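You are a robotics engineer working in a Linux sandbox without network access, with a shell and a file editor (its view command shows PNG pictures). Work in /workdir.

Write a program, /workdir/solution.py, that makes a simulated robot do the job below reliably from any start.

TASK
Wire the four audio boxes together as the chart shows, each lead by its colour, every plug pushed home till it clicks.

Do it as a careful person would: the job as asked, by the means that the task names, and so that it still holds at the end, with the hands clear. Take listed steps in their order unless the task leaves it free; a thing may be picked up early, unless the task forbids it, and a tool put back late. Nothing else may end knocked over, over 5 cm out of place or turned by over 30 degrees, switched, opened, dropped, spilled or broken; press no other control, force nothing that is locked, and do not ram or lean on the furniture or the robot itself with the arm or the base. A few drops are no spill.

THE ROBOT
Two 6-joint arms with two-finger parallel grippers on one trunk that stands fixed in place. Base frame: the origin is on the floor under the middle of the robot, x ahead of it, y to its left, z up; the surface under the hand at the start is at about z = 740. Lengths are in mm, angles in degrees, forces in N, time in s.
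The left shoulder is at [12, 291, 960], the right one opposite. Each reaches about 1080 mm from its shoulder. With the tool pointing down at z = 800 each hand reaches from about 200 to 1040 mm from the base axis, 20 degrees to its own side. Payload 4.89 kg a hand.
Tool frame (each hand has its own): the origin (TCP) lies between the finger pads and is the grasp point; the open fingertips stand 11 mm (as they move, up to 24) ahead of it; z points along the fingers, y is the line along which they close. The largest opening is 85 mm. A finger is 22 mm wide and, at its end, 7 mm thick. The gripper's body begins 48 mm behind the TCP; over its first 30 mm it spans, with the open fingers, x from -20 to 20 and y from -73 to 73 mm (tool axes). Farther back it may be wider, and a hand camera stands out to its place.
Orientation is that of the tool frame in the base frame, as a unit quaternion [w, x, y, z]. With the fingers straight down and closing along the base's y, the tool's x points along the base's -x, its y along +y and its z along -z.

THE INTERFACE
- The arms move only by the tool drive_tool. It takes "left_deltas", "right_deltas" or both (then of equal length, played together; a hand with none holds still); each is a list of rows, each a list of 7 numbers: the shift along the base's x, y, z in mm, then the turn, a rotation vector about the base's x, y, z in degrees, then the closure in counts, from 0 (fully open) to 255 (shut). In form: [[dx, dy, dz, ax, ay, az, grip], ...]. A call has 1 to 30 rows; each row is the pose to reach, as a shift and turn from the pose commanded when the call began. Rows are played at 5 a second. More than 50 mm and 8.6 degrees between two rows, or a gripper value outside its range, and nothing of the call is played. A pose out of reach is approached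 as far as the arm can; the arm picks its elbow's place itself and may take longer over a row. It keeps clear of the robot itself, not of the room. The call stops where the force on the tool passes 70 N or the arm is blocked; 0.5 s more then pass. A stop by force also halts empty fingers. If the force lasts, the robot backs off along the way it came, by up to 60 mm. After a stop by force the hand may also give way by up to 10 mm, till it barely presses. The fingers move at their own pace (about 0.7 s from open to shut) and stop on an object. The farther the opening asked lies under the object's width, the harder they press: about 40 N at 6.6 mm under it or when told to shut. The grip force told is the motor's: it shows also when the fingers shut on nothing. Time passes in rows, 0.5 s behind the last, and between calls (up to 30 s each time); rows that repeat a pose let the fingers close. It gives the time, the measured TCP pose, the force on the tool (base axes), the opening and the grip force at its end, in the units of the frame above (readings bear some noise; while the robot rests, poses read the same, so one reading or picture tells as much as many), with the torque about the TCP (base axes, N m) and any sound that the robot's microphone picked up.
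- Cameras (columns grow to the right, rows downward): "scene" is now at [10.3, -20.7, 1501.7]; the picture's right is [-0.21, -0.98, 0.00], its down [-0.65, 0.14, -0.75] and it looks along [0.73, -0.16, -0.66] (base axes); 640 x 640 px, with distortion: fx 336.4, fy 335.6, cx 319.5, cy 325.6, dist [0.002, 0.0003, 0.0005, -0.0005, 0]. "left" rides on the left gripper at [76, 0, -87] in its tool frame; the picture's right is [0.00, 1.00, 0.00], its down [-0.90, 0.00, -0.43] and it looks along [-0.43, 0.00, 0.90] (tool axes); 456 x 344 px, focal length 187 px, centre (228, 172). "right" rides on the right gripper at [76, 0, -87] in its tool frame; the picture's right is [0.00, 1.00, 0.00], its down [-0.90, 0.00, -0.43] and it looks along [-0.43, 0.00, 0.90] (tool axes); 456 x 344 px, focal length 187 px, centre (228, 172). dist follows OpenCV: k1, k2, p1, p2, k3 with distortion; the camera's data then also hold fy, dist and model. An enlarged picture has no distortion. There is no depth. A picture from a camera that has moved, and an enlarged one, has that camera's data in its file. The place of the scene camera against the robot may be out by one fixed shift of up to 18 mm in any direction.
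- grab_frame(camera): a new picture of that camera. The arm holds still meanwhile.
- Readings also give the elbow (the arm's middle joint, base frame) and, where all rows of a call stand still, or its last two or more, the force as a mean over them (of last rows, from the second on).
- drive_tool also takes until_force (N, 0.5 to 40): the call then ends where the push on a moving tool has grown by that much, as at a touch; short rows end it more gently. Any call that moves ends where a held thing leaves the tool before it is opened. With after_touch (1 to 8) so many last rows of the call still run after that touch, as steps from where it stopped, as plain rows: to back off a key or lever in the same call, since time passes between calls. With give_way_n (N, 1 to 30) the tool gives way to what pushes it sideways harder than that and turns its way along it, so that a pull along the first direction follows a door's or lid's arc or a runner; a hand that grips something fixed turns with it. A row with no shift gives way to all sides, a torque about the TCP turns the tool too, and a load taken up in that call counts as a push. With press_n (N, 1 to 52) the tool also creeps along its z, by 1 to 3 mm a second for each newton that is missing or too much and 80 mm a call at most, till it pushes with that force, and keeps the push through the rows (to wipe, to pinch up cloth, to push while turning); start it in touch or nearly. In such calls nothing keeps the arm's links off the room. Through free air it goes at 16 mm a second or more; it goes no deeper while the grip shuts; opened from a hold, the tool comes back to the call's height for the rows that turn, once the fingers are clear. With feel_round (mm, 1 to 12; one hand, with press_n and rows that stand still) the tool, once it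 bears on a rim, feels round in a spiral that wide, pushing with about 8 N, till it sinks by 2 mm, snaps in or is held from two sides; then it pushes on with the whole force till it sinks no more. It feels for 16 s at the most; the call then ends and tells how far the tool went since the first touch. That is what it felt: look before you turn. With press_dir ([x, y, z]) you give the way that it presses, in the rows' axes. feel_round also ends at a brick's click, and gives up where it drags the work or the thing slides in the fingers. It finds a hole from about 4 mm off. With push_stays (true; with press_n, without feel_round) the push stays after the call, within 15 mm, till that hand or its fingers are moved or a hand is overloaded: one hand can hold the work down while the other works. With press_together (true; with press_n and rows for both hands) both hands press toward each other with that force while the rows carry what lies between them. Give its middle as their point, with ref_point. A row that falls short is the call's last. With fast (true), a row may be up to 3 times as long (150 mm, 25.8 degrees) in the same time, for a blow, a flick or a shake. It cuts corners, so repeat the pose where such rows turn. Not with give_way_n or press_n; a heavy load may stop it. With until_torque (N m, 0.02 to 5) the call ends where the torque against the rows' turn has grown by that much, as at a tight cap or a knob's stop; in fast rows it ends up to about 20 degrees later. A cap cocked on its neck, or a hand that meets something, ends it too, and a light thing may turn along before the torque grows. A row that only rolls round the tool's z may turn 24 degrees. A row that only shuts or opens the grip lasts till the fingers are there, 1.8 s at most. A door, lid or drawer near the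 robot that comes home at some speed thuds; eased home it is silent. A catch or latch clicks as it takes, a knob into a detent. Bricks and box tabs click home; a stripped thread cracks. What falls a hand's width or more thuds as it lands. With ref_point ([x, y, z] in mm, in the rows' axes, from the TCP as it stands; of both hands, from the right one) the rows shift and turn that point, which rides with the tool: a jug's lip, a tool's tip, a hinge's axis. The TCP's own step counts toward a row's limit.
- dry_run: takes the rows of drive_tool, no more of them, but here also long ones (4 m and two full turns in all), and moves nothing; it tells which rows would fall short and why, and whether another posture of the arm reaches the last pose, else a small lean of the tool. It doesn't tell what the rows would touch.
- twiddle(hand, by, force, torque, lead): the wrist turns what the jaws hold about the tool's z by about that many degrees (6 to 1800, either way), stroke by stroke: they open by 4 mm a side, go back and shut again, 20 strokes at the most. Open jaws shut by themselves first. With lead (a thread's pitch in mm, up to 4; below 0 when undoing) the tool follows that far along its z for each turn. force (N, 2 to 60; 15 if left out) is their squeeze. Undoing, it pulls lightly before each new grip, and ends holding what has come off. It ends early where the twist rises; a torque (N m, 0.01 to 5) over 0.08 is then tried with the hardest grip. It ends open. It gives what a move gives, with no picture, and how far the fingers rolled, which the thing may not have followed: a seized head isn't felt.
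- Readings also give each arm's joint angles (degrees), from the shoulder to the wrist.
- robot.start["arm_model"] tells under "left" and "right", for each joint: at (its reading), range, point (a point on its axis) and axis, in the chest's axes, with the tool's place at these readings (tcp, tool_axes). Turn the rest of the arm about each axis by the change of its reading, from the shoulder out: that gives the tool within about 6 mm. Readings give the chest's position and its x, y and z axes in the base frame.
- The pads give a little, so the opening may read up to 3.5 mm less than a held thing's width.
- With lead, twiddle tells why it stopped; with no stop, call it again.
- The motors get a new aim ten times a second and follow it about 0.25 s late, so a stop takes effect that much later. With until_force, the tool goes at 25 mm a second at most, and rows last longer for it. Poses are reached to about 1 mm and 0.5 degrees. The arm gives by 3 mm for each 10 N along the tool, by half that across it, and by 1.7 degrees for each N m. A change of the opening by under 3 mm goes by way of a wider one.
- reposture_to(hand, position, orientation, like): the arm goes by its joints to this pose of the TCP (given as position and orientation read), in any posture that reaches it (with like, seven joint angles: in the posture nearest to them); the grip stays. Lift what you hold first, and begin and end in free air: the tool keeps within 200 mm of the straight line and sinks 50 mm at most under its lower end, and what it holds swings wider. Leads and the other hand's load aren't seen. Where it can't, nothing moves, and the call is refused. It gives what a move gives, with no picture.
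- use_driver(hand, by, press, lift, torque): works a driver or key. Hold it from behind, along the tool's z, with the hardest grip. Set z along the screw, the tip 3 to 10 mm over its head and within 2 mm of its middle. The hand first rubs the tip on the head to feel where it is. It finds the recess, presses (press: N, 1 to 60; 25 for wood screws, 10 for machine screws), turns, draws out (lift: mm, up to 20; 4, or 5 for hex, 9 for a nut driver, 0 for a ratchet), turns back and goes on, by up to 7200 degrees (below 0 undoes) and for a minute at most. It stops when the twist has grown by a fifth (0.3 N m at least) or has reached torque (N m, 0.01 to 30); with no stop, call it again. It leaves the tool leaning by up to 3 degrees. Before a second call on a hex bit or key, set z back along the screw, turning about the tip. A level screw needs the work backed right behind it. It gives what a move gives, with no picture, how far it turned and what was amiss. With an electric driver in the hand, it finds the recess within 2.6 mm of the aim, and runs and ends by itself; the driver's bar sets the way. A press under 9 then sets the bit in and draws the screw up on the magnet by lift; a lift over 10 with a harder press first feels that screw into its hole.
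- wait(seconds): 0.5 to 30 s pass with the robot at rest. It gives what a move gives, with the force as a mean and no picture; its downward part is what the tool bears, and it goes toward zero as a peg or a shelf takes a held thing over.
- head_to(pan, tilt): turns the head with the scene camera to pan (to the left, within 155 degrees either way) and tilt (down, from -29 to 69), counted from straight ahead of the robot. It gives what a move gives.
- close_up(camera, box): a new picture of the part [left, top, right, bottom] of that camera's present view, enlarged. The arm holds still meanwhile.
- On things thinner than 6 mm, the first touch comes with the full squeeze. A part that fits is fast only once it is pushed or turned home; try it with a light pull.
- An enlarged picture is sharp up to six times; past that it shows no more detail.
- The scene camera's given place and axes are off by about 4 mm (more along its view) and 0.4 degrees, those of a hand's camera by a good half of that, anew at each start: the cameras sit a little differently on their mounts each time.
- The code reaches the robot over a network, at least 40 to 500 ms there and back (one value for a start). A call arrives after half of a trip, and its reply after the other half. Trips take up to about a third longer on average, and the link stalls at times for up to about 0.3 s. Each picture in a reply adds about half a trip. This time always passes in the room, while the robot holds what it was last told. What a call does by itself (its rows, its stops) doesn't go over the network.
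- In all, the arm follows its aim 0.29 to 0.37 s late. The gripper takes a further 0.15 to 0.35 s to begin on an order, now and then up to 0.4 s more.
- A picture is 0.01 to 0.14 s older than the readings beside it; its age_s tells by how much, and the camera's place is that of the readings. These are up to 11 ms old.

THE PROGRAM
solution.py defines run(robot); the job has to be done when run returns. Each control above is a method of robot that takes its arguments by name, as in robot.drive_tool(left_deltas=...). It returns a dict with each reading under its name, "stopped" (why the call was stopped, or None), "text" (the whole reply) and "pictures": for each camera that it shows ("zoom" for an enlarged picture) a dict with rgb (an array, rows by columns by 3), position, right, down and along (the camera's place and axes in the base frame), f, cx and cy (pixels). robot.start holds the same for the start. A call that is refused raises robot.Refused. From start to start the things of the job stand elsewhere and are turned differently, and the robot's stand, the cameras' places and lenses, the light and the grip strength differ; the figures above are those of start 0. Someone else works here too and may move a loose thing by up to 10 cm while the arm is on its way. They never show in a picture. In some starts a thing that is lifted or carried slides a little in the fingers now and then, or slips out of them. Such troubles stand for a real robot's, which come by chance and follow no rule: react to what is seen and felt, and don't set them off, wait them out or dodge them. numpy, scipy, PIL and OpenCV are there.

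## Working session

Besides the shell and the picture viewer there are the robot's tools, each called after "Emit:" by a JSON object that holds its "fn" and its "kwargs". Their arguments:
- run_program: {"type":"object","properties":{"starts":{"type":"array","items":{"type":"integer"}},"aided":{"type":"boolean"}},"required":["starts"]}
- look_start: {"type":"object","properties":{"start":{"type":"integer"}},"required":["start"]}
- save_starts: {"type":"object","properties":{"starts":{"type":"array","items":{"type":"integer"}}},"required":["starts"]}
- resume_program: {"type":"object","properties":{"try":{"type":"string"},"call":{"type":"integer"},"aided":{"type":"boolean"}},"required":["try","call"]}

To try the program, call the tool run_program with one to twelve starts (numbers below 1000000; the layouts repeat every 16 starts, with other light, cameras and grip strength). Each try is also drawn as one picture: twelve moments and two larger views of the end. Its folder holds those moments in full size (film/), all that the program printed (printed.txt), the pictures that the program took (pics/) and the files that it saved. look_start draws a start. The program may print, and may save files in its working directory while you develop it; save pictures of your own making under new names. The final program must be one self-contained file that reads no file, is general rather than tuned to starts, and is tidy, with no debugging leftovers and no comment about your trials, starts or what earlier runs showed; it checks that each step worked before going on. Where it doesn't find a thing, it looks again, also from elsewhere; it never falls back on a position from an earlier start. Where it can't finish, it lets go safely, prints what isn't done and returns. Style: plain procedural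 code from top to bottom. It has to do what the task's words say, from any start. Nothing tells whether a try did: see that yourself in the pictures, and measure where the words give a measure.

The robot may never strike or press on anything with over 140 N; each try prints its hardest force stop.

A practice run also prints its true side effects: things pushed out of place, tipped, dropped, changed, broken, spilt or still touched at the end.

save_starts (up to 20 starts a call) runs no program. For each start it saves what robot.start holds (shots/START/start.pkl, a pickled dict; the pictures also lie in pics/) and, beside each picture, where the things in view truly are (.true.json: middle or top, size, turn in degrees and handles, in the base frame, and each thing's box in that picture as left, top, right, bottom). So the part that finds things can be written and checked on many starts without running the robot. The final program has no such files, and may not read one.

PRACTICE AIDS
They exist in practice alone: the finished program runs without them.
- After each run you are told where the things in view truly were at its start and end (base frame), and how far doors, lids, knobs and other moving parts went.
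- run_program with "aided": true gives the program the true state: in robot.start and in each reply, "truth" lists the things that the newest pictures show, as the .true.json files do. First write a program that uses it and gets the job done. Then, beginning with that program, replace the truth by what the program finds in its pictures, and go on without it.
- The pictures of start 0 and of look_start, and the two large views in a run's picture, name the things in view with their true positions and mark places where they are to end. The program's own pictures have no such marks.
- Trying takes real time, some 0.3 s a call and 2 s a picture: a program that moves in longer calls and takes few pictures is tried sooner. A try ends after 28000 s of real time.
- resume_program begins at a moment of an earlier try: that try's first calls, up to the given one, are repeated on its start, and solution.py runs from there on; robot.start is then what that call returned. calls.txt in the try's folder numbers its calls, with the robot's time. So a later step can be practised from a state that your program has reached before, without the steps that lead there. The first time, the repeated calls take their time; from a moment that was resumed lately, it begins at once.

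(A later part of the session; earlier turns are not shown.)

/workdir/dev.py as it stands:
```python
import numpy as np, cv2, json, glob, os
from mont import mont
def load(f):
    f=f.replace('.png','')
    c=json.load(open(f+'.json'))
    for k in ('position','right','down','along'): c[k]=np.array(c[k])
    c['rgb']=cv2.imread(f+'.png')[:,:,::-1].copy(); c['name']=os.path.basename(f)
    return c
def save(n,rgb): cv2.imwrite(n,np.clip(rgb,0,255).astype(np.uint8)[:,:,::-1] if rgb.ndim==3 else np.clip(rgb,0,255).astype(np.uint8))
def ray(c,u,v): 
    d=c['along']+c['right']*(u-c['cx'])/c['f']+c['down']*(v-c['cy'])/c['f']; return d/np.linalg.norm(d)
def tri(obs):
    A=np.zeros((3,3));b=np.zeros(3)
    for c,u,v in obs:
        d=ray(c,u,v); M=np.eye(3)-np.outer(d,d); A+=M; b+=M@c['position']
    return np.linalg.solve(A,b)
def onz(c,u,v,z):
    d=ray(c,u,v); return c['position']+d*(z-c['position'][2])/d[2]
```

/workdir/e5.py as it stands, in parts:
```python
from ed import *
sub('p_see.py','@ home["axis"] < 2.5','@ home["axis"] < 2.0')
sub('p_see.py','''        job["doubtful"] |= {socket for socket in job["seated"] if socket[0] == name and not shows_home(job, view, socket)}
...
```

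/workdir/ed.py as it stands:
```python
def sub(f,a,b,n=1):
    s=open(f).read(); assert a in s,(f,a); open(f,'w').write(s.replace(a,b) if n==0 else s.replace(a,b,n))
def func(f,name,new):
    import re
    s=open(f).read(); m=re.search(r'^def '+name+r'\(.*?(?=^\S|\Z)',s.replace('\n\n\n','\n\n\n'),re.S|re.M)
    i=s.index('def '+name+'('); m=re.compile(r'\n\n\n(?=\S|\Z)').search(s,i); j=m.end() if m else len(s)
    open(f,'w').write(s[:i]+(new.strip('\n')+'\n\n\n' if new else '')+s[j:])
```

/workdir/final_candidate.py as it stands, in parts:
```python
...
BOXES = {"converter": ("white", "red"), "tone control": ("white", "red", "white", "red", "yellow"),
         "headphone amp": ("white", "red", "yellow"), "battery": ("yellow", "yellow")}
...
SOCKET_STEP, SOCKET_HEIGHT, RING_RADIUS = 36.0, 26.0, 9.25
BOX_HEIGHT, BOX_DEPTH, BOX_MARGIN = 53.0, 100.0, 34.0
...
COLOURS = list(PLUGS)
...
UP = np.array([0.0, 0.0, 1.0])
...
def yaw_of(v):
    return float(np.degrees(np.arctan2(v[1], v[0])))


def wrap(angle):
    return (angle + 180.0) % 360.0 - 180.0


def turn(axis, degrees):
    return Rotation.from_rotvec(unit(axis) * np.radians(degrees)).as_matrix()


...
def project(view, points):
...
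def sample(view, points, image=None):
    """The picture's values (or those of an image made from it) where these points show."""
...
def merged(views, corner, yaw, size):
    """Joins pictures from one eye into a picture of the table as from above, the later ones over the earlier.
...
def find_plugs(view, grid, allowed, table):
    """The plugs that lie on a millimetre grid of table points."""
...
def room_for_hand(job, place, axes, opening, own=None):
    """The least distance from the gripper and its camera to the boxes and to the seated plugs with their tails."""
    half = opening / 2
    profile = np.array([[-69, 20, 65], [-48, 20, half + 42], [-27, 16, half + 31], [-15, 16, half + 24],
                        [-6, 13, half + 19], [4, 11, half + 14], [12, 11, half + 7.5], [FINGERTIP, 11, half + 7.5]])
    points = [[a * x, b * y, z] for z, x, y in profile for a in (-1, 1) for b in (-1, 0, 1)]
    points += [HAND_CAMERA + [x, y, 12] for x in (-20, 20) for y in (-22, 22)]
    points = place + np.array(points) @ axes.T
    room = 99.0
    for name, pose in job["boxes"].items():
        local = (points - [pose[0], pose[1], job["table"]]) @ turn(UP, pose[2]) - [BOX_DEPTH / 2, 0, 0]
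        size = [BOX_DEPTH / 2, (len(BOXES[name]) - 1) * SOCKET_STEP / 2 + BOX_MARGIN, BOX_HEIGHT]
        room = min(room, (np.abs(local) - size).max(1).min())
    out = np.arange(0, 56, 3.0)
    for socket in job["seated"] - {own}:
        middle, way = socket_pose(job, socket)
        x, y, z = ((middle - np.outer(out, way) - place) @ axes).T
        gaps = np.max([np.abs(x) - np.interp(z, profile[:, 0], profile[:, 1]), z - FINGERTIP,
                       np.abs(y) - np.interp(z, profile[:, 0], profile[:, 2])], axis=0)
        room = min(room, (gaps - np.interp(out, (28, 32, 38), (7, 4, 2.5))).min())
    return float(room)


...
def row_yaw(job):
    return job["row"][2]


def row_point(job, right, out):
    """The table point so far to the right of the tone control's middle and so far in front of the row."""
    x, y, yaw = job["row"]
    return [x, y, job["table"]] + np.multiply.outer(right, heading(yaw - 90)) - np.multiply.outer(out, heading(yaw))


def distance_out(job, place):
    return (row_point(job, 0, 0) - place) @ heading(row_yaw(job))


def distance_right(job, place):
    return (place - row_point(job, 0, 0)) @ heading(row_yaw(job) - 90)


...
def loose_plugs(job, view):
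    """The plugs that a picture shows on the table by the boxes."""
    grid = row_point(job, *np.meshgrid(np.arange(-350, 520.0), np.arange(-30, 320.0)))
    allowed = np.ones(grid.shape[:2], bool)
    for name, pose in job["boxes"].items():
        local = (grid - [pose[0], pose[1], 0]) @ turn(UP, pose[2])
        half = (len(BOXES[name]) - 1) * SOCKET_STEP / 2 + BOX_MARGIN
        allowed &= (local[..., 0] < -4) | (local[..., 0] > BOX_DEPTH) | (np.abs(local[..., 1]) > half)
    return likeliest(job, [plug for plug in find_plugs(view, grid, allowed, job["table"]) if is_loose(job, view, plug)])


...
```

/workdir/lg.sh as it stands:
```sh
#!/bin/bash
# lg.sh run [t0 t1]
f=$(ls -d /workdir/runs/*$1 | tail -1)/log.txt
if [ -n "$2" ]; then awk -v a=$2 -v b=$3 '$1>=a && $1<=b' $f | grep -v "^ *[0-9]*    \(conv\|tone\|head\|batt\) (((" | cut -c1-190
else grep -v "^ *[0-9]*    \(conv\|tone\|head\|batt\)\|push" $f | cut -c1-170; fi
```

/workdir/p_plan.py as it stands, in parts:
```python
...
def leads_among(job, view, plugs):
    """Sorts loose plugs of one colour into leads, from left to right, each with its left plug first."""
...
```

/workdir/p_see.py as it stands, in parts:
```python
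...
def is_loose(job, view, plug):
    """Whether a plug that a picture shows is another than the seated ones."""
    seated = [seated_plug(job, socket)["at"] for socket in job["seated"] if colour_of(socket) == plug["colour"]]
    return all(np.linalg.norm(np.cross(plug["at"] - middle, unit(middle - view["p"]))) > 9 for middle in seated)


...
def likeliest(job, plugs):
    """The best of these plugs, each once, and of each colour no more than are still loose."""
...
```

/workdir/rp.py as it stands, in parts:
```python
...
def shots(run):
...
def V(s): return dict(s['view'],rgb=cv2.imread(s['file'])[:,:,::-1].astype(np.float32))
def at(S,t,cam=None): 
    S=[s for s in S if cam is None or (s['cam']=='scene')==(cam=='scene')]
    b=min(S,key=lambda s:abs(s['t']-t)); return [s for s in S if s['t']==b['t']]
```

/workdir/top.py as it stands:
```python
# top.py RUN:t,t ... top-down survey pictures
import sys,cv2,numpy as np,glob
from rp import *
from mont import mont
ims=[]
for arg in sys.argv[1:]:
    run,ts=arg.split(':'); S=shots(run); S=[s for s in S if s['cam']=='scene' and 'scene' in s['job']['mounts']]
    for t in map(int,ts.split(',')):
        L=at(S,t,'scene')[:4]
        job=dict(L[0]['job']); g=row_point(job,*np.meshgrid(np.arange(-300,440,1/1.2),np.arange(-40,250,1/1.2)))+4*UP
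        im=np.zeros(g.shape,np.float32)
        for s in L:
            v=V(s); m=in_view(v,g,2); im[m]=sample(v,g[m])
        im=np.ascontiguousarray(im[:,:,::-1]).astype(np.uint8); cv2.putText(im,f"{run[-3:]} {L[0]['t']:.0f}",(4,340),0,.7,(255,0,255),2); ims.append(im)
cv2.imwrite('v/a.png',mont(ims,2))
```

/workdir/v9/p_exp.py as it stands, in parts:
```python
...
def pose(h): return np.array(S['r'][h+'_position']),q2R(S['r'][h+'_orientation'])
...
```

View /workdir/v/a.png

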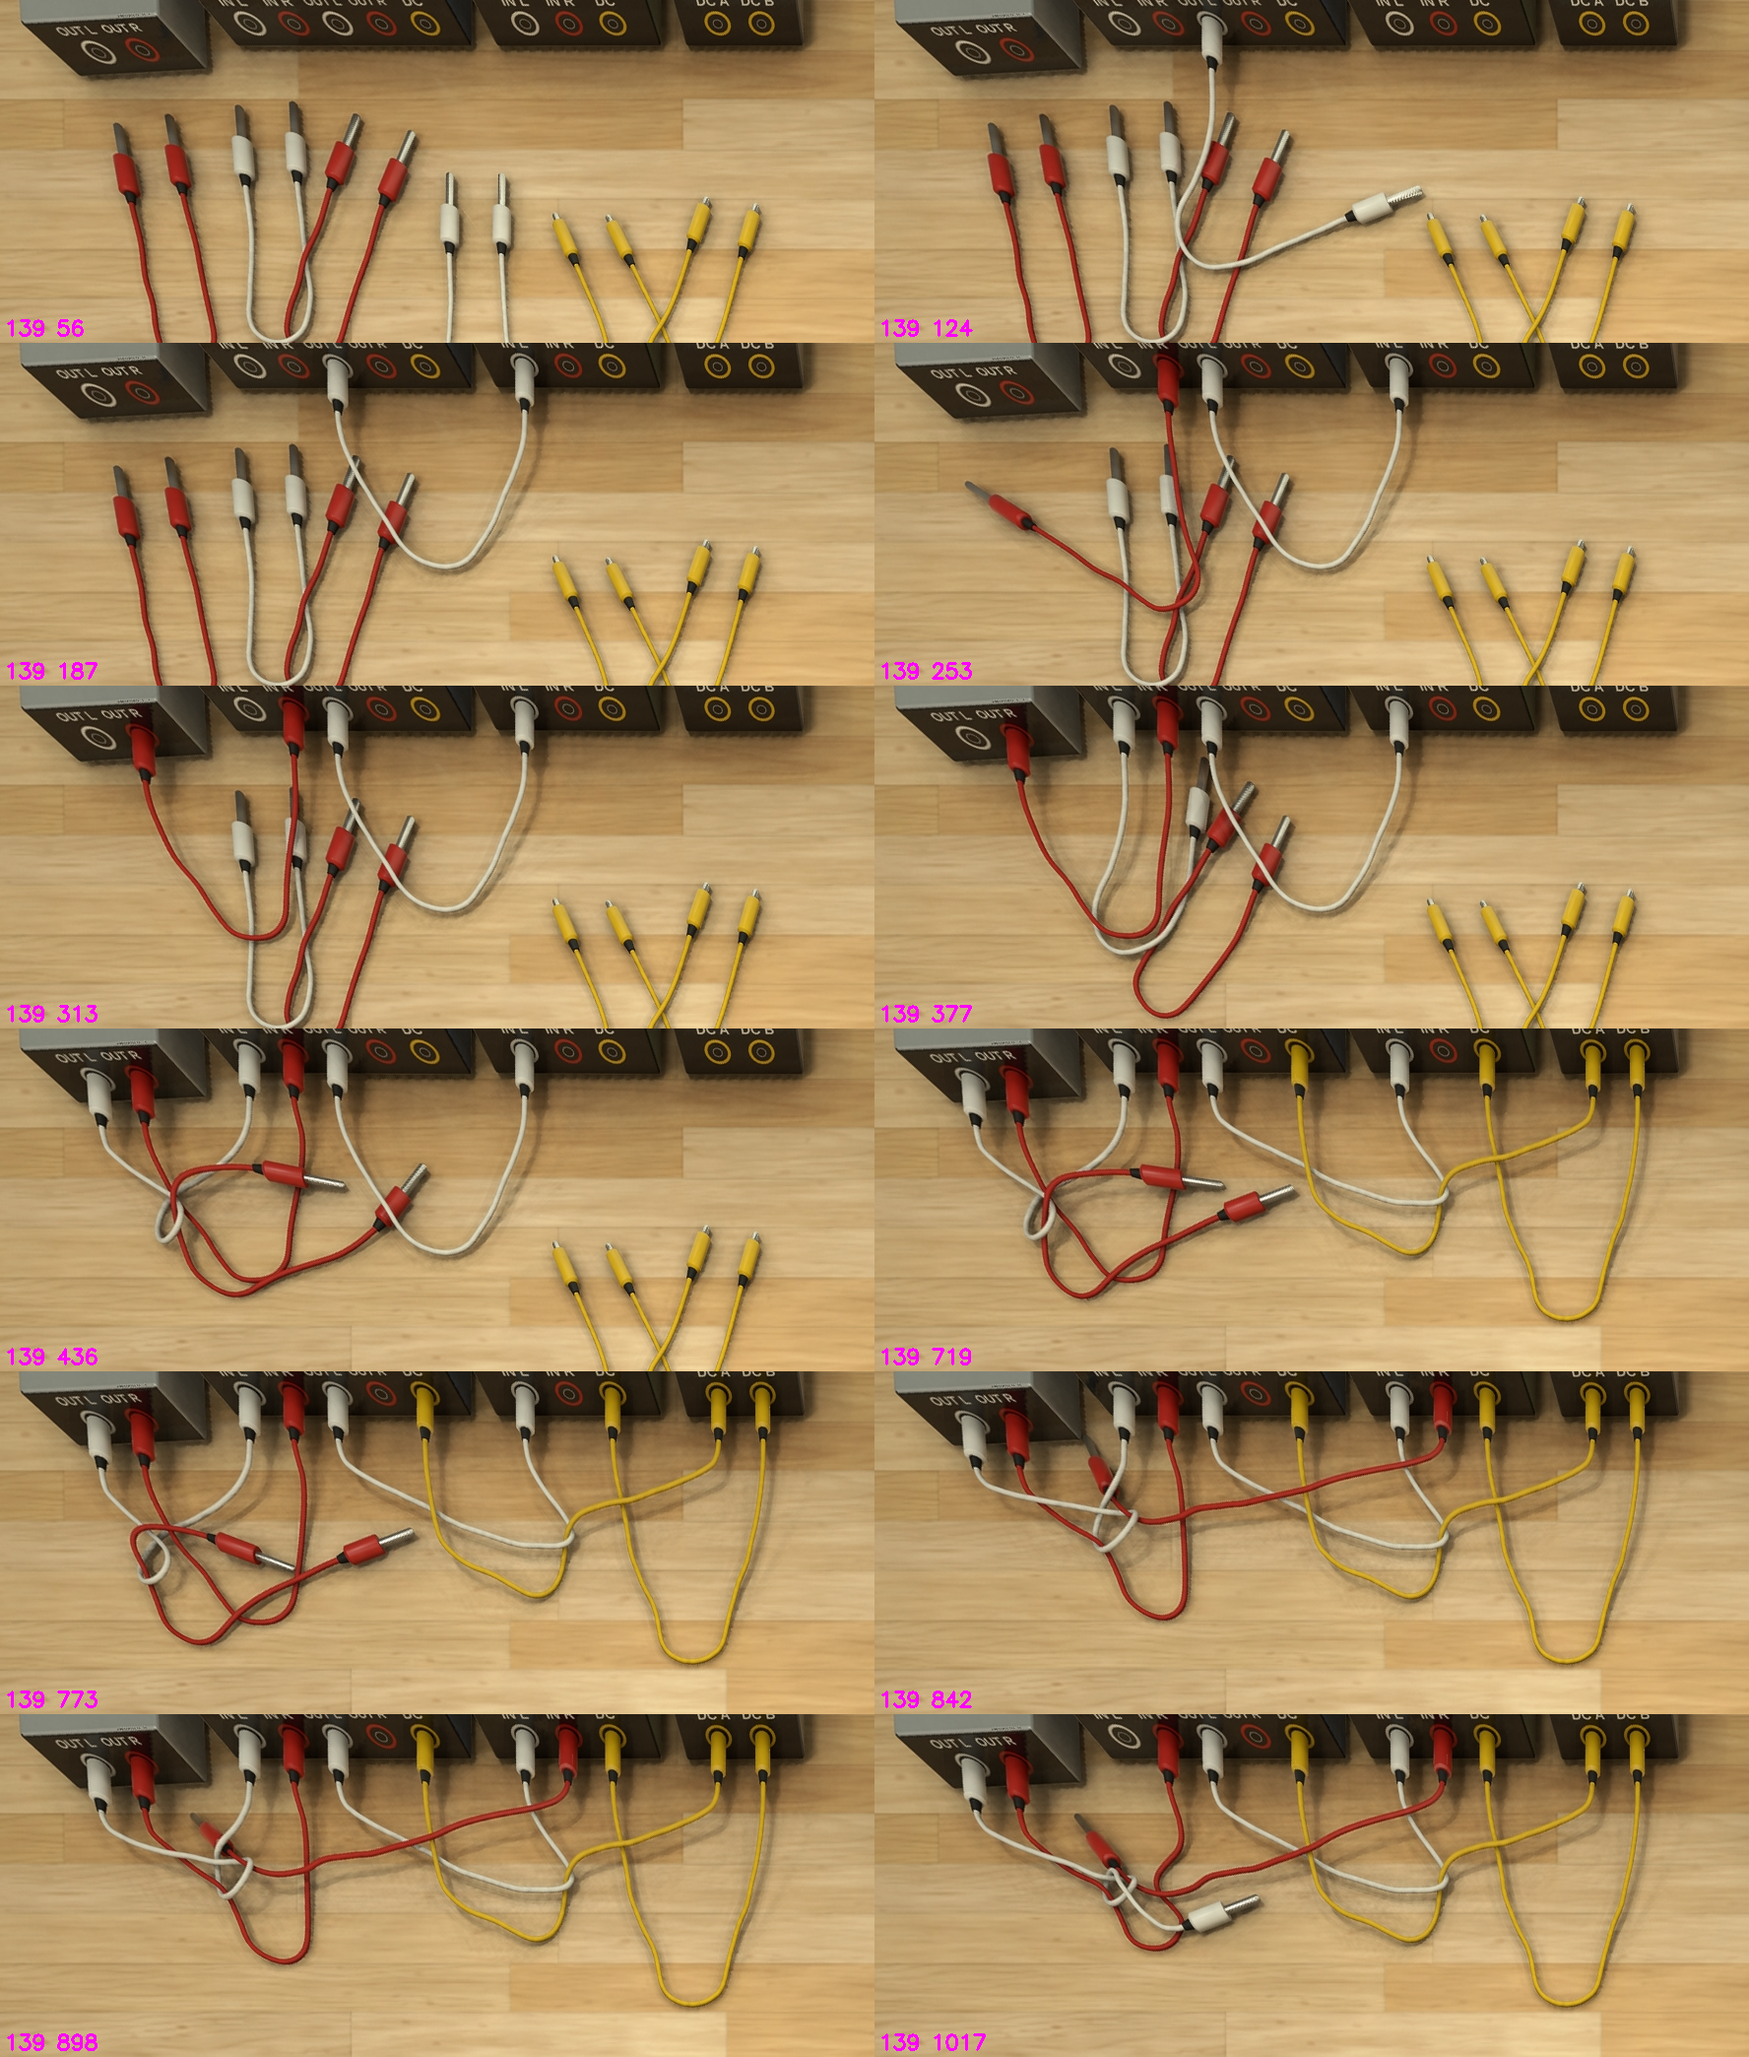

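```bash
cd /workdir && cat rp.py && cat t38.py | head -40
```

```text
# replay helpers
for f in ('p_head','p_geo','p_box','p_plug','p_arm','p_see','p_act','p_plan'): exec(open(f+'.py').read())
from dev import *
import pickle,time,sys,json
def say(job,*w,quiet=False): print(*w)
def shots(run):
    run=glob.glob('runs/*'+run)[-1]; out=[]
    files=sorted((f for f in glob.glob(run+'/pics/*_zoom.png')),key=lambda f:int(os.path.basename(f).split('_')[0]))
    with open(run+'/states.pkl','rb') as f:
        try:
            while 1:
                n,cam,v,job=pickle.load(f)
                while files:
                    file=files.pop(0); j=json.load(open(file[:-3]+'json'))
                    if abs(j['f']-v['f'])+abs(j['cx']-v['cx'])+abs(j['cy']-v['cy'])<0.5: break
                out.append(dict(cam=cam,view=v,job=job,t=job['now']['clock'],file=file))
        except EOFError: pass
    return out
def V(s): return dict(s['view'],rgb=cv2.imread(s['file'])[:,:,::-1].astype(np.float32))
def at(S,t,cam=None): 
    S=[s for s in S if cam is None or (s['cam']=='scene')==(cam=='scene')]
    b=min(S,key=lambda s:abs(s['t']-t)); return [s for s in S if s['t']==b['t']]
from rp import *
def say(job,*w,quiet=False):
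    if w[0].strip()=='gap': G.append(w[3])
for run in sys.argv[1:]:
    S=shots(run); S=[s for s in S if s['cam']=='scene' and len(s['job']['seated'])==12]
    L=at(S,S[-1]['t'],'scene')[:4]; job=dict(L[-1]['job']); views=[V(s) for s in L]; job['boxes']=dict(job['boxes'])
    for name,pose in list(job['boxes'].items()):
        middle = np.r_[pose[:2], job["table"] + SOCKET_HEIGHT]
        view = min(views[1:], key=lambda v: abs(project(v, middle)[0] - v["rgb"].shape[1] / 2))
        p,ag=fit_box(view,name,pose,job['table']+26); n=len(ring_rays(view,name,pose,job['table']+26)[0]); out=[]
        for q in (pose,p):
            job['boxes'][name]=q; G=[]
            for k in range(len(BOXES[name])): shows_home(job,view,(name,k))
            out.append([float(g) for g in G])
        print(run,name[:4],n,(p-pose).round(1),ag.round(2),*out)
```

```bash
cd /workdir && cat > chk.py <<'EOF'
# chk.py RUN : per start, time, unpluggings, pulls
import sys,glob,re
for d in sorted(glob.glob(f'runs/{sys.argv[1]}_start*')):
    L=open(d+'/log.txt').read()
    print(d[5:], 'end',L.strip().split('\n')[-1][:70], '| draws',L.count(' draw '),'out',L.count('   out '),'pressed',L.count('pressed'))
EOF
python chk.py 035; python chk.py 031; cat runs/035_start139/printed.txt | cut -c1-300; ls runs
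```

```text
035_start134 end  771 troubles [0, 0, 0, 0, 0, 0, 0, 0, 0, 0, 0, 0] | draws 0 out 0 pressed 0
035_start135 end 1036 troubles [1, 0, 0, 0, 1, 0, 1, 0, 0, 0, 0, 0] | draws 1 out 1 pressed 0
035_start136 end  864 troubles [0, 0, 0, 0, 0, 0, 0, 0, 0, 0, 2, 0] | draws 2 out 0 pressed 0
035_start137 end 1457 troubles [0, 0, 0, 1, 2, 0, 0, 4, 0, 0, 0, 0] | draws 4 out 2 pressed 0
035_start138 end 1086 troubles [0, 0, 0, 0, 0, 3, 0, 2, 0, 0, 0, 0] | draws 4 out 1 pressed 0
035_start139 end 3059 troubles [0, 1, 0, 5, 10, 0, 15, 0, 0, 1, 0, 0] | draws 15 out 7 pressed 0
035_start140 end  906 troubles [0, 0, 0, 0, 1, 0, 0, 0, 0, 0, 0, 0] | draws 1 out 0 pressed 1
035_start141 end  956 troubles [0, 0, 0, 1, 0, 0, 0, 0, 1, 1, 0, 0] | draws 1 out 1 pressed 0
035_start142 end  861 troubles [0, 0, 0, 0, 0, 0, 0, 0, 0, 2, 0, 0] | draws 1 out 0 pressed 0
035_start143 end  866 troubles [1, 0, 0, 0, 0, 0, 0, 0, 0, 0, 0, 0] | draws 1 out 0 pressed 0
035_start144 end  784 troubles [0, 0, 0, 0, 0, 0, 0, 0, 0, 0, 0, 0] | draws 0 out 0 pressed 0
035_start145 end  919 troubles [0, 0, 0, 0, 0, 0, 2, 0, 0, 0, 0, 0] | draws 1 out 0 pressed 0
031_start108 end  853 troubles [0, 0, 0, 0, 1, 0, 0, 0, 0, 0, 0, 0] | draws 1 out 0 pressed 0
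031_start109 end  946 troubles [0, 0, 0, 0, 0, 0, 0, 0, 1, 1, 0, 0] | draws 1 out 0 pressed 0
031_start110 end  794 troubles [0, 0, 0, 0, 0, 0, 0, 0, 0, 2, 0, 0] | draws 1 out 0 pressed 0
031_start111 end  955 troubles [1, 0, 0, 0, 0, 0, 0, 0, 0, 0, 0, 0] | draws 1 out 0 pressed 0
031_start112 end  784 troubles [0, 0, 0, 0, 0, 1, 0, 0, 0, 0, 0, 0] | draws 1 out 0 pressed 0
031_start113 end 2173 troubles [0, 1, 0, 1, 6, 0, 16, 3, 0, 0, 0, 0] | draws 20 out 4 pressed 0
031_start114 end  784 troubles [0, 0, 0, 0, 0, 1, 0, 0, 0, 0, 0, 0] | draws 0 out 0 pressed 0
031_start115 end 1014 troubles [0, 1, 0, 0, 0, 0, 0, 0, 1, 1, 0, 0] | draws 2 out 1 pressed 0
031_start116 end  870 troubles [0, 0, 0, 1, 0, 1, 0, 0, 0, 0, 0, 0] | draws 1 out 1 pressed 0
031_start117 end  981 troubles [2, 0, 0, 0, 1, 0, 0, 0, 0, 0, 0, 0] | draws 3 out 0 pressed 0
031_start118 end  906 troubles [0, 0, 0, 0, 0, 0, 0, 0, 0, 0, 0, 0] | draws 0 out 0 pressed 0
031_start119 end 1053 troubles [1, 0, 0, 0, 0, 0, 1, 0, 0, 0, 0, 0] | draws 1 out 1 pressed 0
All twelve plugs have clicked and are seen home.
002_start0
003_start0
004_start0
004_start1
004_start10
004_start11
004_start2
004_start3
004_start4
004_start5
004_start6
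004_start7
004_start8
004_start9
005_start12
005_start13
005_start14
005_start15
006_start0
007_start0
008_start0
009_start16
009_start19
010_start32
010_start33
010_start34
010_start36
010_start37
010_start38
011_start49
011_start50
011_start51
011_start52
011_start55
011_start56
011_start57
011_start58
011_start59
011_start60
011_start61
011_start62
012_start57
013_start57
014_start51
015_start51
016_start51
017_start51
018_start65
018_start66
018_start67
018_start69
018_start70
018_start71
018_start72
018_start73
018_start74
018_start75
018_start78
018_start79
019_start74
020_start80
020_start81
020_start82
020_start83
020_start85
020_start86
020_start87
020_start88
020_start90
020_start91
020_start94
020_start95
021_start88
022_start94
023_start82
024_start88
025_start80
026_start81
027_start80
028_start100
028_start101
028_start102
028_start103
028_start104
028_start105
028_start106
028_start107
028_start96
028_start97
028_start98
028_start99
029_start101
029_start103
029_start105
029_start106
029_start107
029_start80
029_start81
029_start96
029_start98
029_start99
030_start101
030_start103
030_start106
030_start107
030_start80
030_start96
030_start98
030_start99
031_start108
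031_start109
031_start110
031_start111
031_start112
031_start113
031_start114
031_start115
031_start116
031_start117
031_start118
031_start119
032_start113
032_start120
032_start121
032_start122
032_start123
032_start124
032_start125
032_start127
032_start128
032_start129
032_start131
032_start133
033_start129
034_start129
035_start134
035_start135
035_start136
035_start137
035_start138
035_start139
035_start140
035_start141
035_start142
035_start143
035_start144
035_start145
```

```bash
cd /workdir && cat > t39.py <<'EOF'
from rp import *
def survey_at(S,t):
    L=at(S,t,'scene')[:4]; job=dict(L[-1]['job']); views=[V(s) for s in L]
    job['robot']=type('R',(),{'start':pickle.load(open('shots/0/start.pkl','rb'))})()
    job['fumbled']=False
    view=merged(views,row_point(job,-400,-60),row_yaw(job),(970,430))
    return job,view,loose_plugs(job,view)
def desc(job,p): return (p['colour'][0],round(distance_right(job,p['at'])),round(distance_out(job,p['at'])),round(wrap(yaw_of(p['axis'])-row_yaw(job))),round(p['score'],1))
if __name__=='__main__':
    S=shots(sys.argv[1])
    for t in map(int,sys.argv[2:]):
        job,view,plugs=survey_at(S,t)
        print(t,[desc(job,p) for p in plugs])
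        for c in COLOURS: print([[desc(job,p) for p in l] for l in leads_among(job,view,[p for p in plugs if p['colour']==c])])
EOF
python t39.py 035_start139 313 436; ./lg.sh 035_start145 | grep "s,d,yaw\|order\|survey" | cut -c1-150 | head -30
```

```text
313 [('r', -11, 100, -19, 2.0), ('y', 334, 157, -15, 2.0), ('y', 291, 152, -17, 2.0), ('y', 225, 166, 25, 2.0), ('y', 179, 165, 21, 2.0), ('w', -93, 95, 5, 1.9), ('r', 34, 113, -21, 1.9), ('w', -269, -30, 17, 1.6)]
[[('w', -269, -30, 17, 1.6), ('w', -93, 95, 5, 1.9)]]
[[('r', -11, 100, -19, 2.0), ('r', 34, 113, -21, 1.9)]]
[[('y', 179, 165, 21, 2.0), ('y', 225, 166, 25, 2.0)], [('y', 291, 152, -17, 2.0), ('y', 334, 157, -15, 2.0)]]
436 [('y', 334, 157, -15, 2.0), ('y', 291, 152, -17, 2.0), ('y', 225, 166, 25, 2.0), ('y', 179, 165, 21, 2.0), ('r', -59, 85, -99, 2.0), ('r', 33, 113, -37, 1.9)]
[]
[[('r', -59, 85, -99, 2.0), ('r', 33, 113, -37, 1.9)]]
[[('y', 179, 165, 21, 2.0), ('y', 225, 166, 25, 2.0)], [('y', 291, 152, -17, 2.0), ('y', 334, 157, -15, 2.0)]]
  61 survey 0 [('w', 2.0), ('w', 2.0), ('r', 2.0), ('r', 2.0), ('r', 2.0), ('r', 2.0), ('w', 2.0), ('w', 2.0), ('y', 2.0), ('y', 2.0), ('y', 2.0), ('y
  61 order [5, 4, 3, 1, 0, 2] 7.0 [0. 0.]
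  61 yellow s,d,yaw 288 72 9 -> ('headphone amp', 2) ['right', 22, 0, 407, 7]
 125 survey 1 [('w', 2.0), ('r', 2.0), ('r', 2.0), ('r', 2.0), ('w', 2.0), ('r', 2.0), ('w', 2.0), ('w', 2.0), ('y', 2.0), ('y', 2.0), ('y', 2.0)]
 125 yellow s,d,yaw 332 61 -15 -> ('battery', 1) ['right', 22, 0, 333, 7]
 182 survey 2 [('w', 2.0), ('w', 2.0), ('r', 2.0), ('r', 2.0), ('r', 2.0), ('r', 2.0), ('w', 2.0), ('w', 2.0), ('y', 2.0), ('y', 2.0)]
 182 order [4, 3, 1, 0, 2] 7.0 [0.3 0.1]
 182 yellow s,d,yaw 176 60 -7 -> ('battery', 0) ['right', 22, 0, 461, 7]
 248 survey 3 [('w', 2.0), ('r', 2.0), ('r', 2.0), ('r', 2.0), ('r', 2.0), ('w', 2.0), ('w', 2.0), ('w', 2.0), ('y', 1.9)]
 248 yellow s,d,yaw 126 45 16 -> ('tone control', 4) ['right', 22, 0, 546, 7]
 306 survey 4 [('w', 2.0), ('r', 2.0), ('r', 2.0), ('r', 2.0), ('w', 2.0), ('r', 2.0), ('w', 2.0), ('w', 2.0)]
 306 order [3, 1, 0, 2] 6.6 [2.4 0.4]
 306 red s,d,yaw 36 125 -15 -> ('headphone amp', 1) ['right', 22, 0, 575, 7]
 375 survey 5 [('r', 2.0), ('r', 2.0), ('w', 2.0), ('w', 2.0), ('w', 1.9), ('r', 1.8), ('w', 1.7)]
 375 red s,d,yaw 25 86 45 -> ('tone control', 3) ['right', 22, 0, 579, 7]
 406 survey 5 [('r', 2.0), ('r', 2.0), ('w', 2.0), ('w', 2.0), ('w', 1.9), ('r', 1.8), ('w', 1.6)]
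 406 red s,d,yaw 24 86 47 -> ('tone control', 3) ['right', 22, 0, 579, 7]
 451 survey 5 [('r', 2.0), ('r', 2.0), ('w', 2.0), ('w', 2.0), ('r', 2.0), ('w', 1.8), ('w', 1.3)]
 451 red s,d,yaw -40 63 65 -> ('tone control', 3) ['right', 22, 0, 625, 7]
 516 survey 6 [('r', 2.0), ('r', 2.0), ('w', 2.0), ('w', 2.0), ('w', 1.9), ('w', 1.7)]
 516 order [1, 0, 2] 7.1 [2.1 1.2]
 516 red s,d,yaw -194 93 1 -> ('tone control', 1) ['left', 29, 0, 746, 7]
 585 survey 7 [('w', 2.0), ('w', 2.0), ('r', 2.0), ('w', 1.9), ('w', 1.7)]
 585 red s,d,yaw -219 91 61 -> ('converter', 1) ['right', 29, 0, 753, 7]
 649 survey 8 [('w', 2.0), ('w', 2.0), ('w', 1.9), ('w', 1.7)]
 649 order [0, 2] 5.7 [0.7 2.1]
 649 white s,d,yaw -1 119 101 -> ('converter', 0) ['right', 22, 20, 725, 5]
 720 survey 9 [('w', 2.0), ('w', 2.0), ('w', 2.0)]
 720 white s,d,yaw 4 160 162 -> ('tone control', 0) ['right', 22, 0, 680, 7]
 791 survey 10 [('w', 2.0), ('w', 2.0)]
```

```bash
cd /workdir && cat > t40.py <<'EOF'
from t39 import *
import multiprocessing as mp
def one(run):
    S=shots(run); out=[]
    ts=[int(l.split()[0]) for l in open(glob.glob('runs/*'+run)[-1]+'/log.txt') if ' survey ' in l]
    for t in ts:
        try: job,view,plugs=survey_at(S,t)
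        except Exception as e: out.append((run,t,'err',str(e)[:50])); continue
        n=len(job['seated'])
        odd=[desc(job,p) for p in plugs if distance_out(job,p['at'])<15]
        if odd or n+len(plugs)!=12: out.append((run,t,n,len(plugs),odd))
    return out,len(ts)
if __name__=='__main__':
    runs=[os.path.basename(d) for a in sys.argv[1:] for d in sorted(glob.glob(f'runs/{a}*'))]
    tot=0
    with mp.Pool(2) as p:
        for out,n in p.imap(one,runs):
            tot+=n
            for o in out: print(*o,flush=True)
    print(tot)
EOF
export OMP_NUM_THREADS=1 OPENBLAS_NUM_THREADS=1; time python t40.py 035 031
```

```text
035_start138 429 6 5 []
035_start138 484 7 4 []
035_start138 537 8 3 []
035_start138 599 9 2 []
035_start138 642 9 2 []
035_start138 684 9 2 []
035_start138 751 8 3 []
035_start138 812 9 2 []
035_start138 858 9 2 []
035_start138 902 9 2 []
035_start138 965 10 1 []
035_start139 313 4 8 [('w', -269, -30, 17, 1.6)]
035_start139 898 11 0 []
035_start139 945 11 0 []
035_start139 1064 10 2 [('w', -268, -29, 17, 1.6)]
035_start139 1623 10 2 [('w', -260, -24, 15, 1.7)]
035_start139 1670 10 2 [('w', -260, -24, 15, 1.7)]
035_start139 1752 10 2 [('w', -260, -24, 15, 1.7)]
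035_start139 1797 10 2 [('w', -260, -24, 15, 1.7)]
035_start139 1865 9 2 [('w', -260, -24, 15, 1.7)]
035_start139 1932 10 2 [('w', -260, -24, 15, 1.7)]
035_start139 1980 10 2 [('w', -260, -24, 15, 1.7)]
035_start139 2252 10 2 [('w', -260, -24, 15, 1.7)]
035_start139 2276 10 2 [('w', -260, -24, 15, 1.7)]
035_start139 2348 9 3 [('w', -260, -24, 15, 1.7)]
035_start139 2418 10 2 [('w', -260, -24, 15, 1.7)]
035_start139 2469 10 1 [('w', -260, -24, 15, 1.7)]
035_start139 2579 11 1 [('w', -260, -24, 15, 1.7)]
035_start139 2637 11 1 [('w', -260, -24, 15, 1.7)]
035_start139 2789 11 1 [('w', -260, -24, 15, 1.7)]
035_start140 796 11 0 []
031_start113 315 5 6 []
409
real	7m26.452s
user	13m8.380s
sys	0m53.625s
```

```bash
cd /workdir && mkdir -p v10 && cp p_*.py v10/ && cp final_candidate.py v10/solution_final.py && python - <<'EOF'
from ed import sub
sub("p_see.py", '''    """The plugs that a picture shows on the table by the boxes."""
''', '''    """The plugs that a picture shows on the part of the table that the boxes don't hide."""
''')
sub("p_see.py", '''    for name, pose in job["boxes"].items():
        local = (grid - [pose[0], pose[1], 0]) @ turn(UP, pose[2])
        half = (len(BOXES[name]) - 1) * SOCKET_STEP / 2 + BOX_MARGIN
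        allowed &= (local[..., 0] < -4) | (local[..., 0] > BOX_DEPTH) | (np.abs(local[..., 1]) > half)
''', '''    for (name, pose), height in itertools.product(job["boxes"].items(), np.linspace(0, BOX_HEIGHT + 5, 4)):
        sighted = grid + (view["p"] - grid) * height / (view["p"][2] - job["table"])
        local = (sighted - [pose[0], pose[1], 0]) @ turn(UP, pose[2])
        half = (len(BOXES[name]) - 1) * SOCKET_STEP / 2 + BOX_MARGIN
        allowed &= (local[..., 0] < -4) | (local[..., 0] > BOX_DEPTH) | (np.abs(local[..., 1]) > half)
''')
EOF
export OMP_NUM_THREADS=1 OPENBLAS_NUM_THREADS=1; python t39.py 035_start139 313 842 1623 1932 2348 2579; python top.py 035_start139:1110,1174,1315,1442,1623,1865,2090,2276,2348,2418,2579,3059
```

```text
313 [('r', -11, 100, -19, 2.0), ('y', 334, 157, -15, 2.0), ('y', 291, 152, -17, 2.0), ('y', 225, 166, 25, 2.0), ('y', 179, 165, 21, 2.0), ('w', -93, 95, 5, 1.9), ('r', 34, 113, -21, 1.9), ('w', -269, -29, 17, 1.6)]
[[('w', -269, -29, 17, 1.6), ('w', -93, 95, 5, 1.9)]]
[[('r', -11, 100, -19, 2.0), ('r', 34, 113, -21, 1.9)]]
[[('y', 179, 165, 21, 2.0), ('y', 225, 166, 25, 2.0)], [('y', 291, 152, -17, 2.0), ('y', 334, 157, -15, 2.0)]]
842 [('r', -105, 50, 29, 1.3)]
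[]
[[('r', -105, 50, 29, 1.3)]]
[]
1623 [('w', -259, -24, 17, 1.7), ('r', 6, 82, 87, 1.6)]
[[('w', -259, -24, 17, 1.7)]]
[[('r', 6, 82, 87, 1.6)]]
[]
1932 [('w', -259, -24, 15, 1.7), ('r', 5, 23, 81, 1.6)]
[[('w', -259, -24, 15, 1.7)]]
[[('r', 5, 23, 81, 1.6)]]
[]
2348 [('r', -14, 104, -9, 2.0), ('w', -259, -24, 17, 1.7), ('r', -25, 42, 127, 1.5)]
[[('w', -259, -24, 17, 1.7)]]
[[('r', -25, 42, 127, 1.5), ('r', -14, 104, -9, 2.0)]]
[]
2579 [('w', -260, -25, 15, 1.7)]
[[('w', -260, -25, 15, 1.7)]]
[]
[]
```

View /workdir/v/a.png

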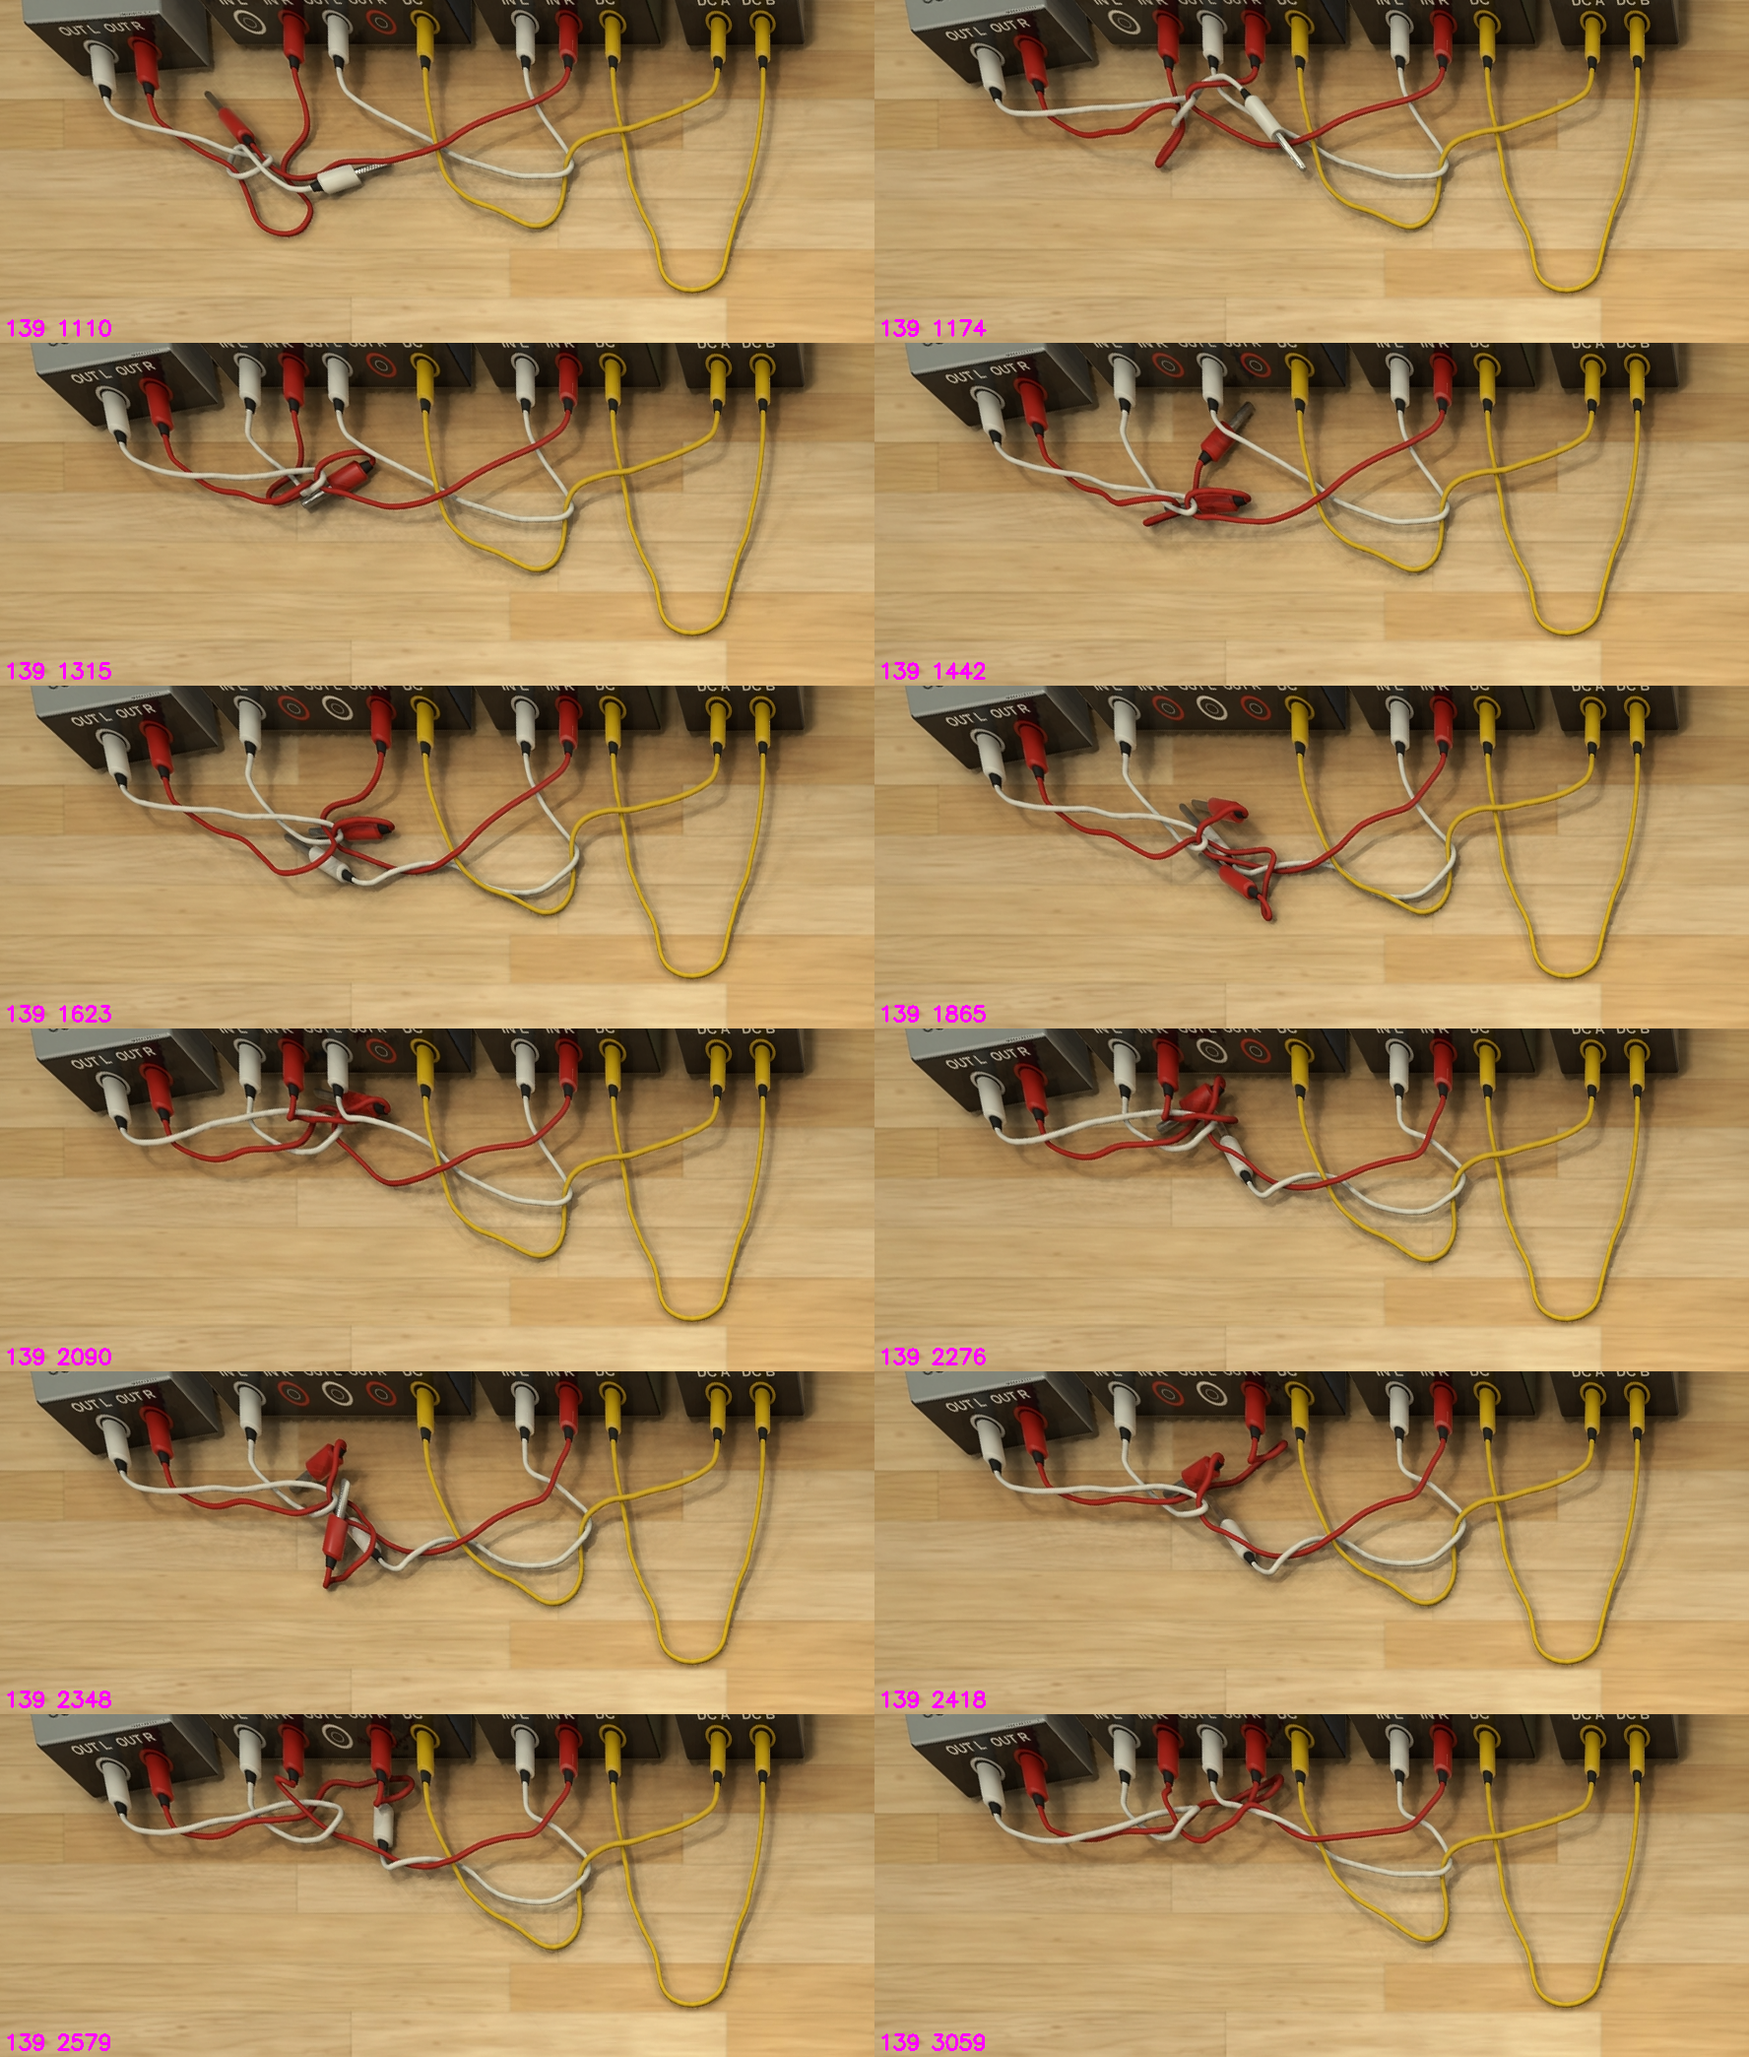

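```bash
cd /workdir && cat > t41.py <<'EOF'
from t39 import *
S=shots('035_start139')
job,view,plugs=survey_at(S,313)
p=plugs[-1]; pose=job['boxes']['converter']
for h in (0,19,39,53,58):
    g=np.r_[p['at'][:2],job['table']]
    s=g+(view['p']-g)*h/(view['p'][2]-job['table'])
    print(h,((s-[pose[0],pose[1],0])@turn(UP,pose[2])).round())
L=at(S,313,'scene')[:4]; v=V(L[1]); im=v['rgb'][:,:,::-1].astype(np.uint8).copy()
for name,pose in job['boxes'].items():
    half = (len(BOXES[name]) - 1) * SOCKET_STEP / 2 + BOX_MARGIN
    for x in (0,BOX_DEPTH):
        for y in (-half,half):
            for z in (0,BOX_HEIGHT):
                q=project(v,np.array([pose[0],pose[1],job['table']])+turn(UP,pose[2])@[x,y,z]); cv2.circle(im,tuple(int(a) for a in q),3,(255,0,255),-1)
cv2.circle(im,tuple(int(a) for a in project(v,p['at'])),5,(0,255,0),1)
cv2.imwrite('v/a.png',im)
EOF
python t41.py
```

```text
0 [ 57.  88. 740.]
19 [ 37.  70. 759.]
39 [ 17.  51. 779.]
53 [  3.  38. 793.]
58 [ -2.  33. 798.]
```

View /workdir/v/a.png

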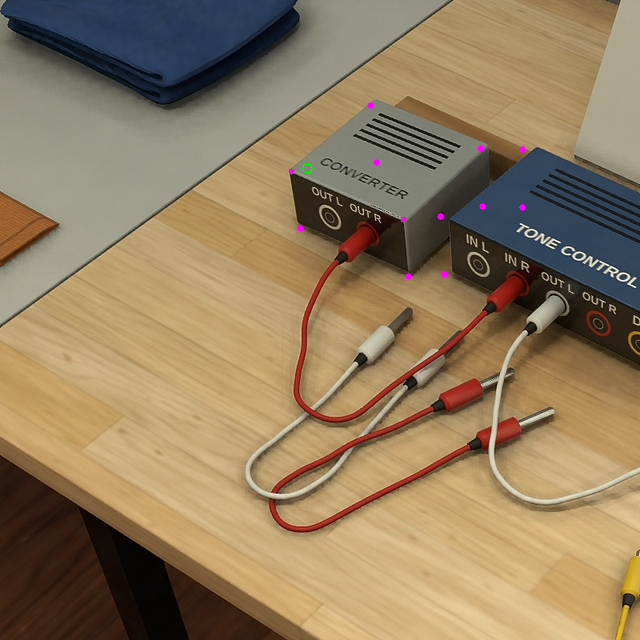

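```bash
cd /workdir && python - <<'EOF'
from ed import func
func("p_see.py","loose_plugs",'''
def loose_plugs(job, view):
    """The plugs that a picture shows on the part of the table that the boxes don't hide."""
    hidden = np.zeros(view["rgb"].shape[:2], np.float32)
    for name, pose in job["boxes"].items():
        half = (len(BOXES[name]) - 1) * SOCKET_STEP / 2 + BOX_MARGIN + 4
        corners = np.array(list(itertools.product((-4, BOX_DEPTH + 4), (-half, half), (7, BOX_HEIGHT + 3))))
        pixels = project(view, [pose[0], pose[1], job["table"]] + corners @ turn(UP, pose[2]).T)
        cv2.fillConvexPoly(hidden, cv2.convexHull(pixels.astype(np.int32)), 1)
    grid = row_point(job, *np.meshgrid(np.arange(-350, 520.0), np.arange(-30, 320.0)))
    plugs = find_plugs(view, grid, sample(view, grid + 7 * UP, hidden) < 0.5, job["table"])
    return likeliest(job, [plug for plug in plugs if is_loose(job, view, plug)])
''')
EOF
export OMP_NUM_THREADS=1 OPENBLAS_NUM_THREADS=1; python t39.py 035_start139 313 842 1623 1932 2090 2348 2579 | grep "^[0-9]"; python top.py 035_start138:60,370,429,484,537,599,751,965
```

```text
313 [('r', -11, 100, -19, 2.0), ('y', 334, 157, -15, 2.0), ('y', 291, 152, -17, 2.0), ('y', 225, 166, 25, 2.0), ('y', 179, 165, 21, 2.0), ('w', -93, 95, 5, 1.9), ('r', 34, 113, -21, 1.9), ('w', -49, 93, 5, 1.4)]
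842 [('r', -105, 50, 29, 1.3)]
1623 [('r', 6, 82, 87, 1.6), ('w', -18, 114, 59, 1.6)]
1932 [('r', 5, 23, 81, 1.6)]
2090 [('r', 8, 26, 67, 1.8)]
2348 [('r', -14, 104, -9, 2.0), ('r', -25, 42, 127, 1.5), ('w', 11, 102, 31, 1.3)]
2579 [('w', 25, 54, -1, 1.5)]
```

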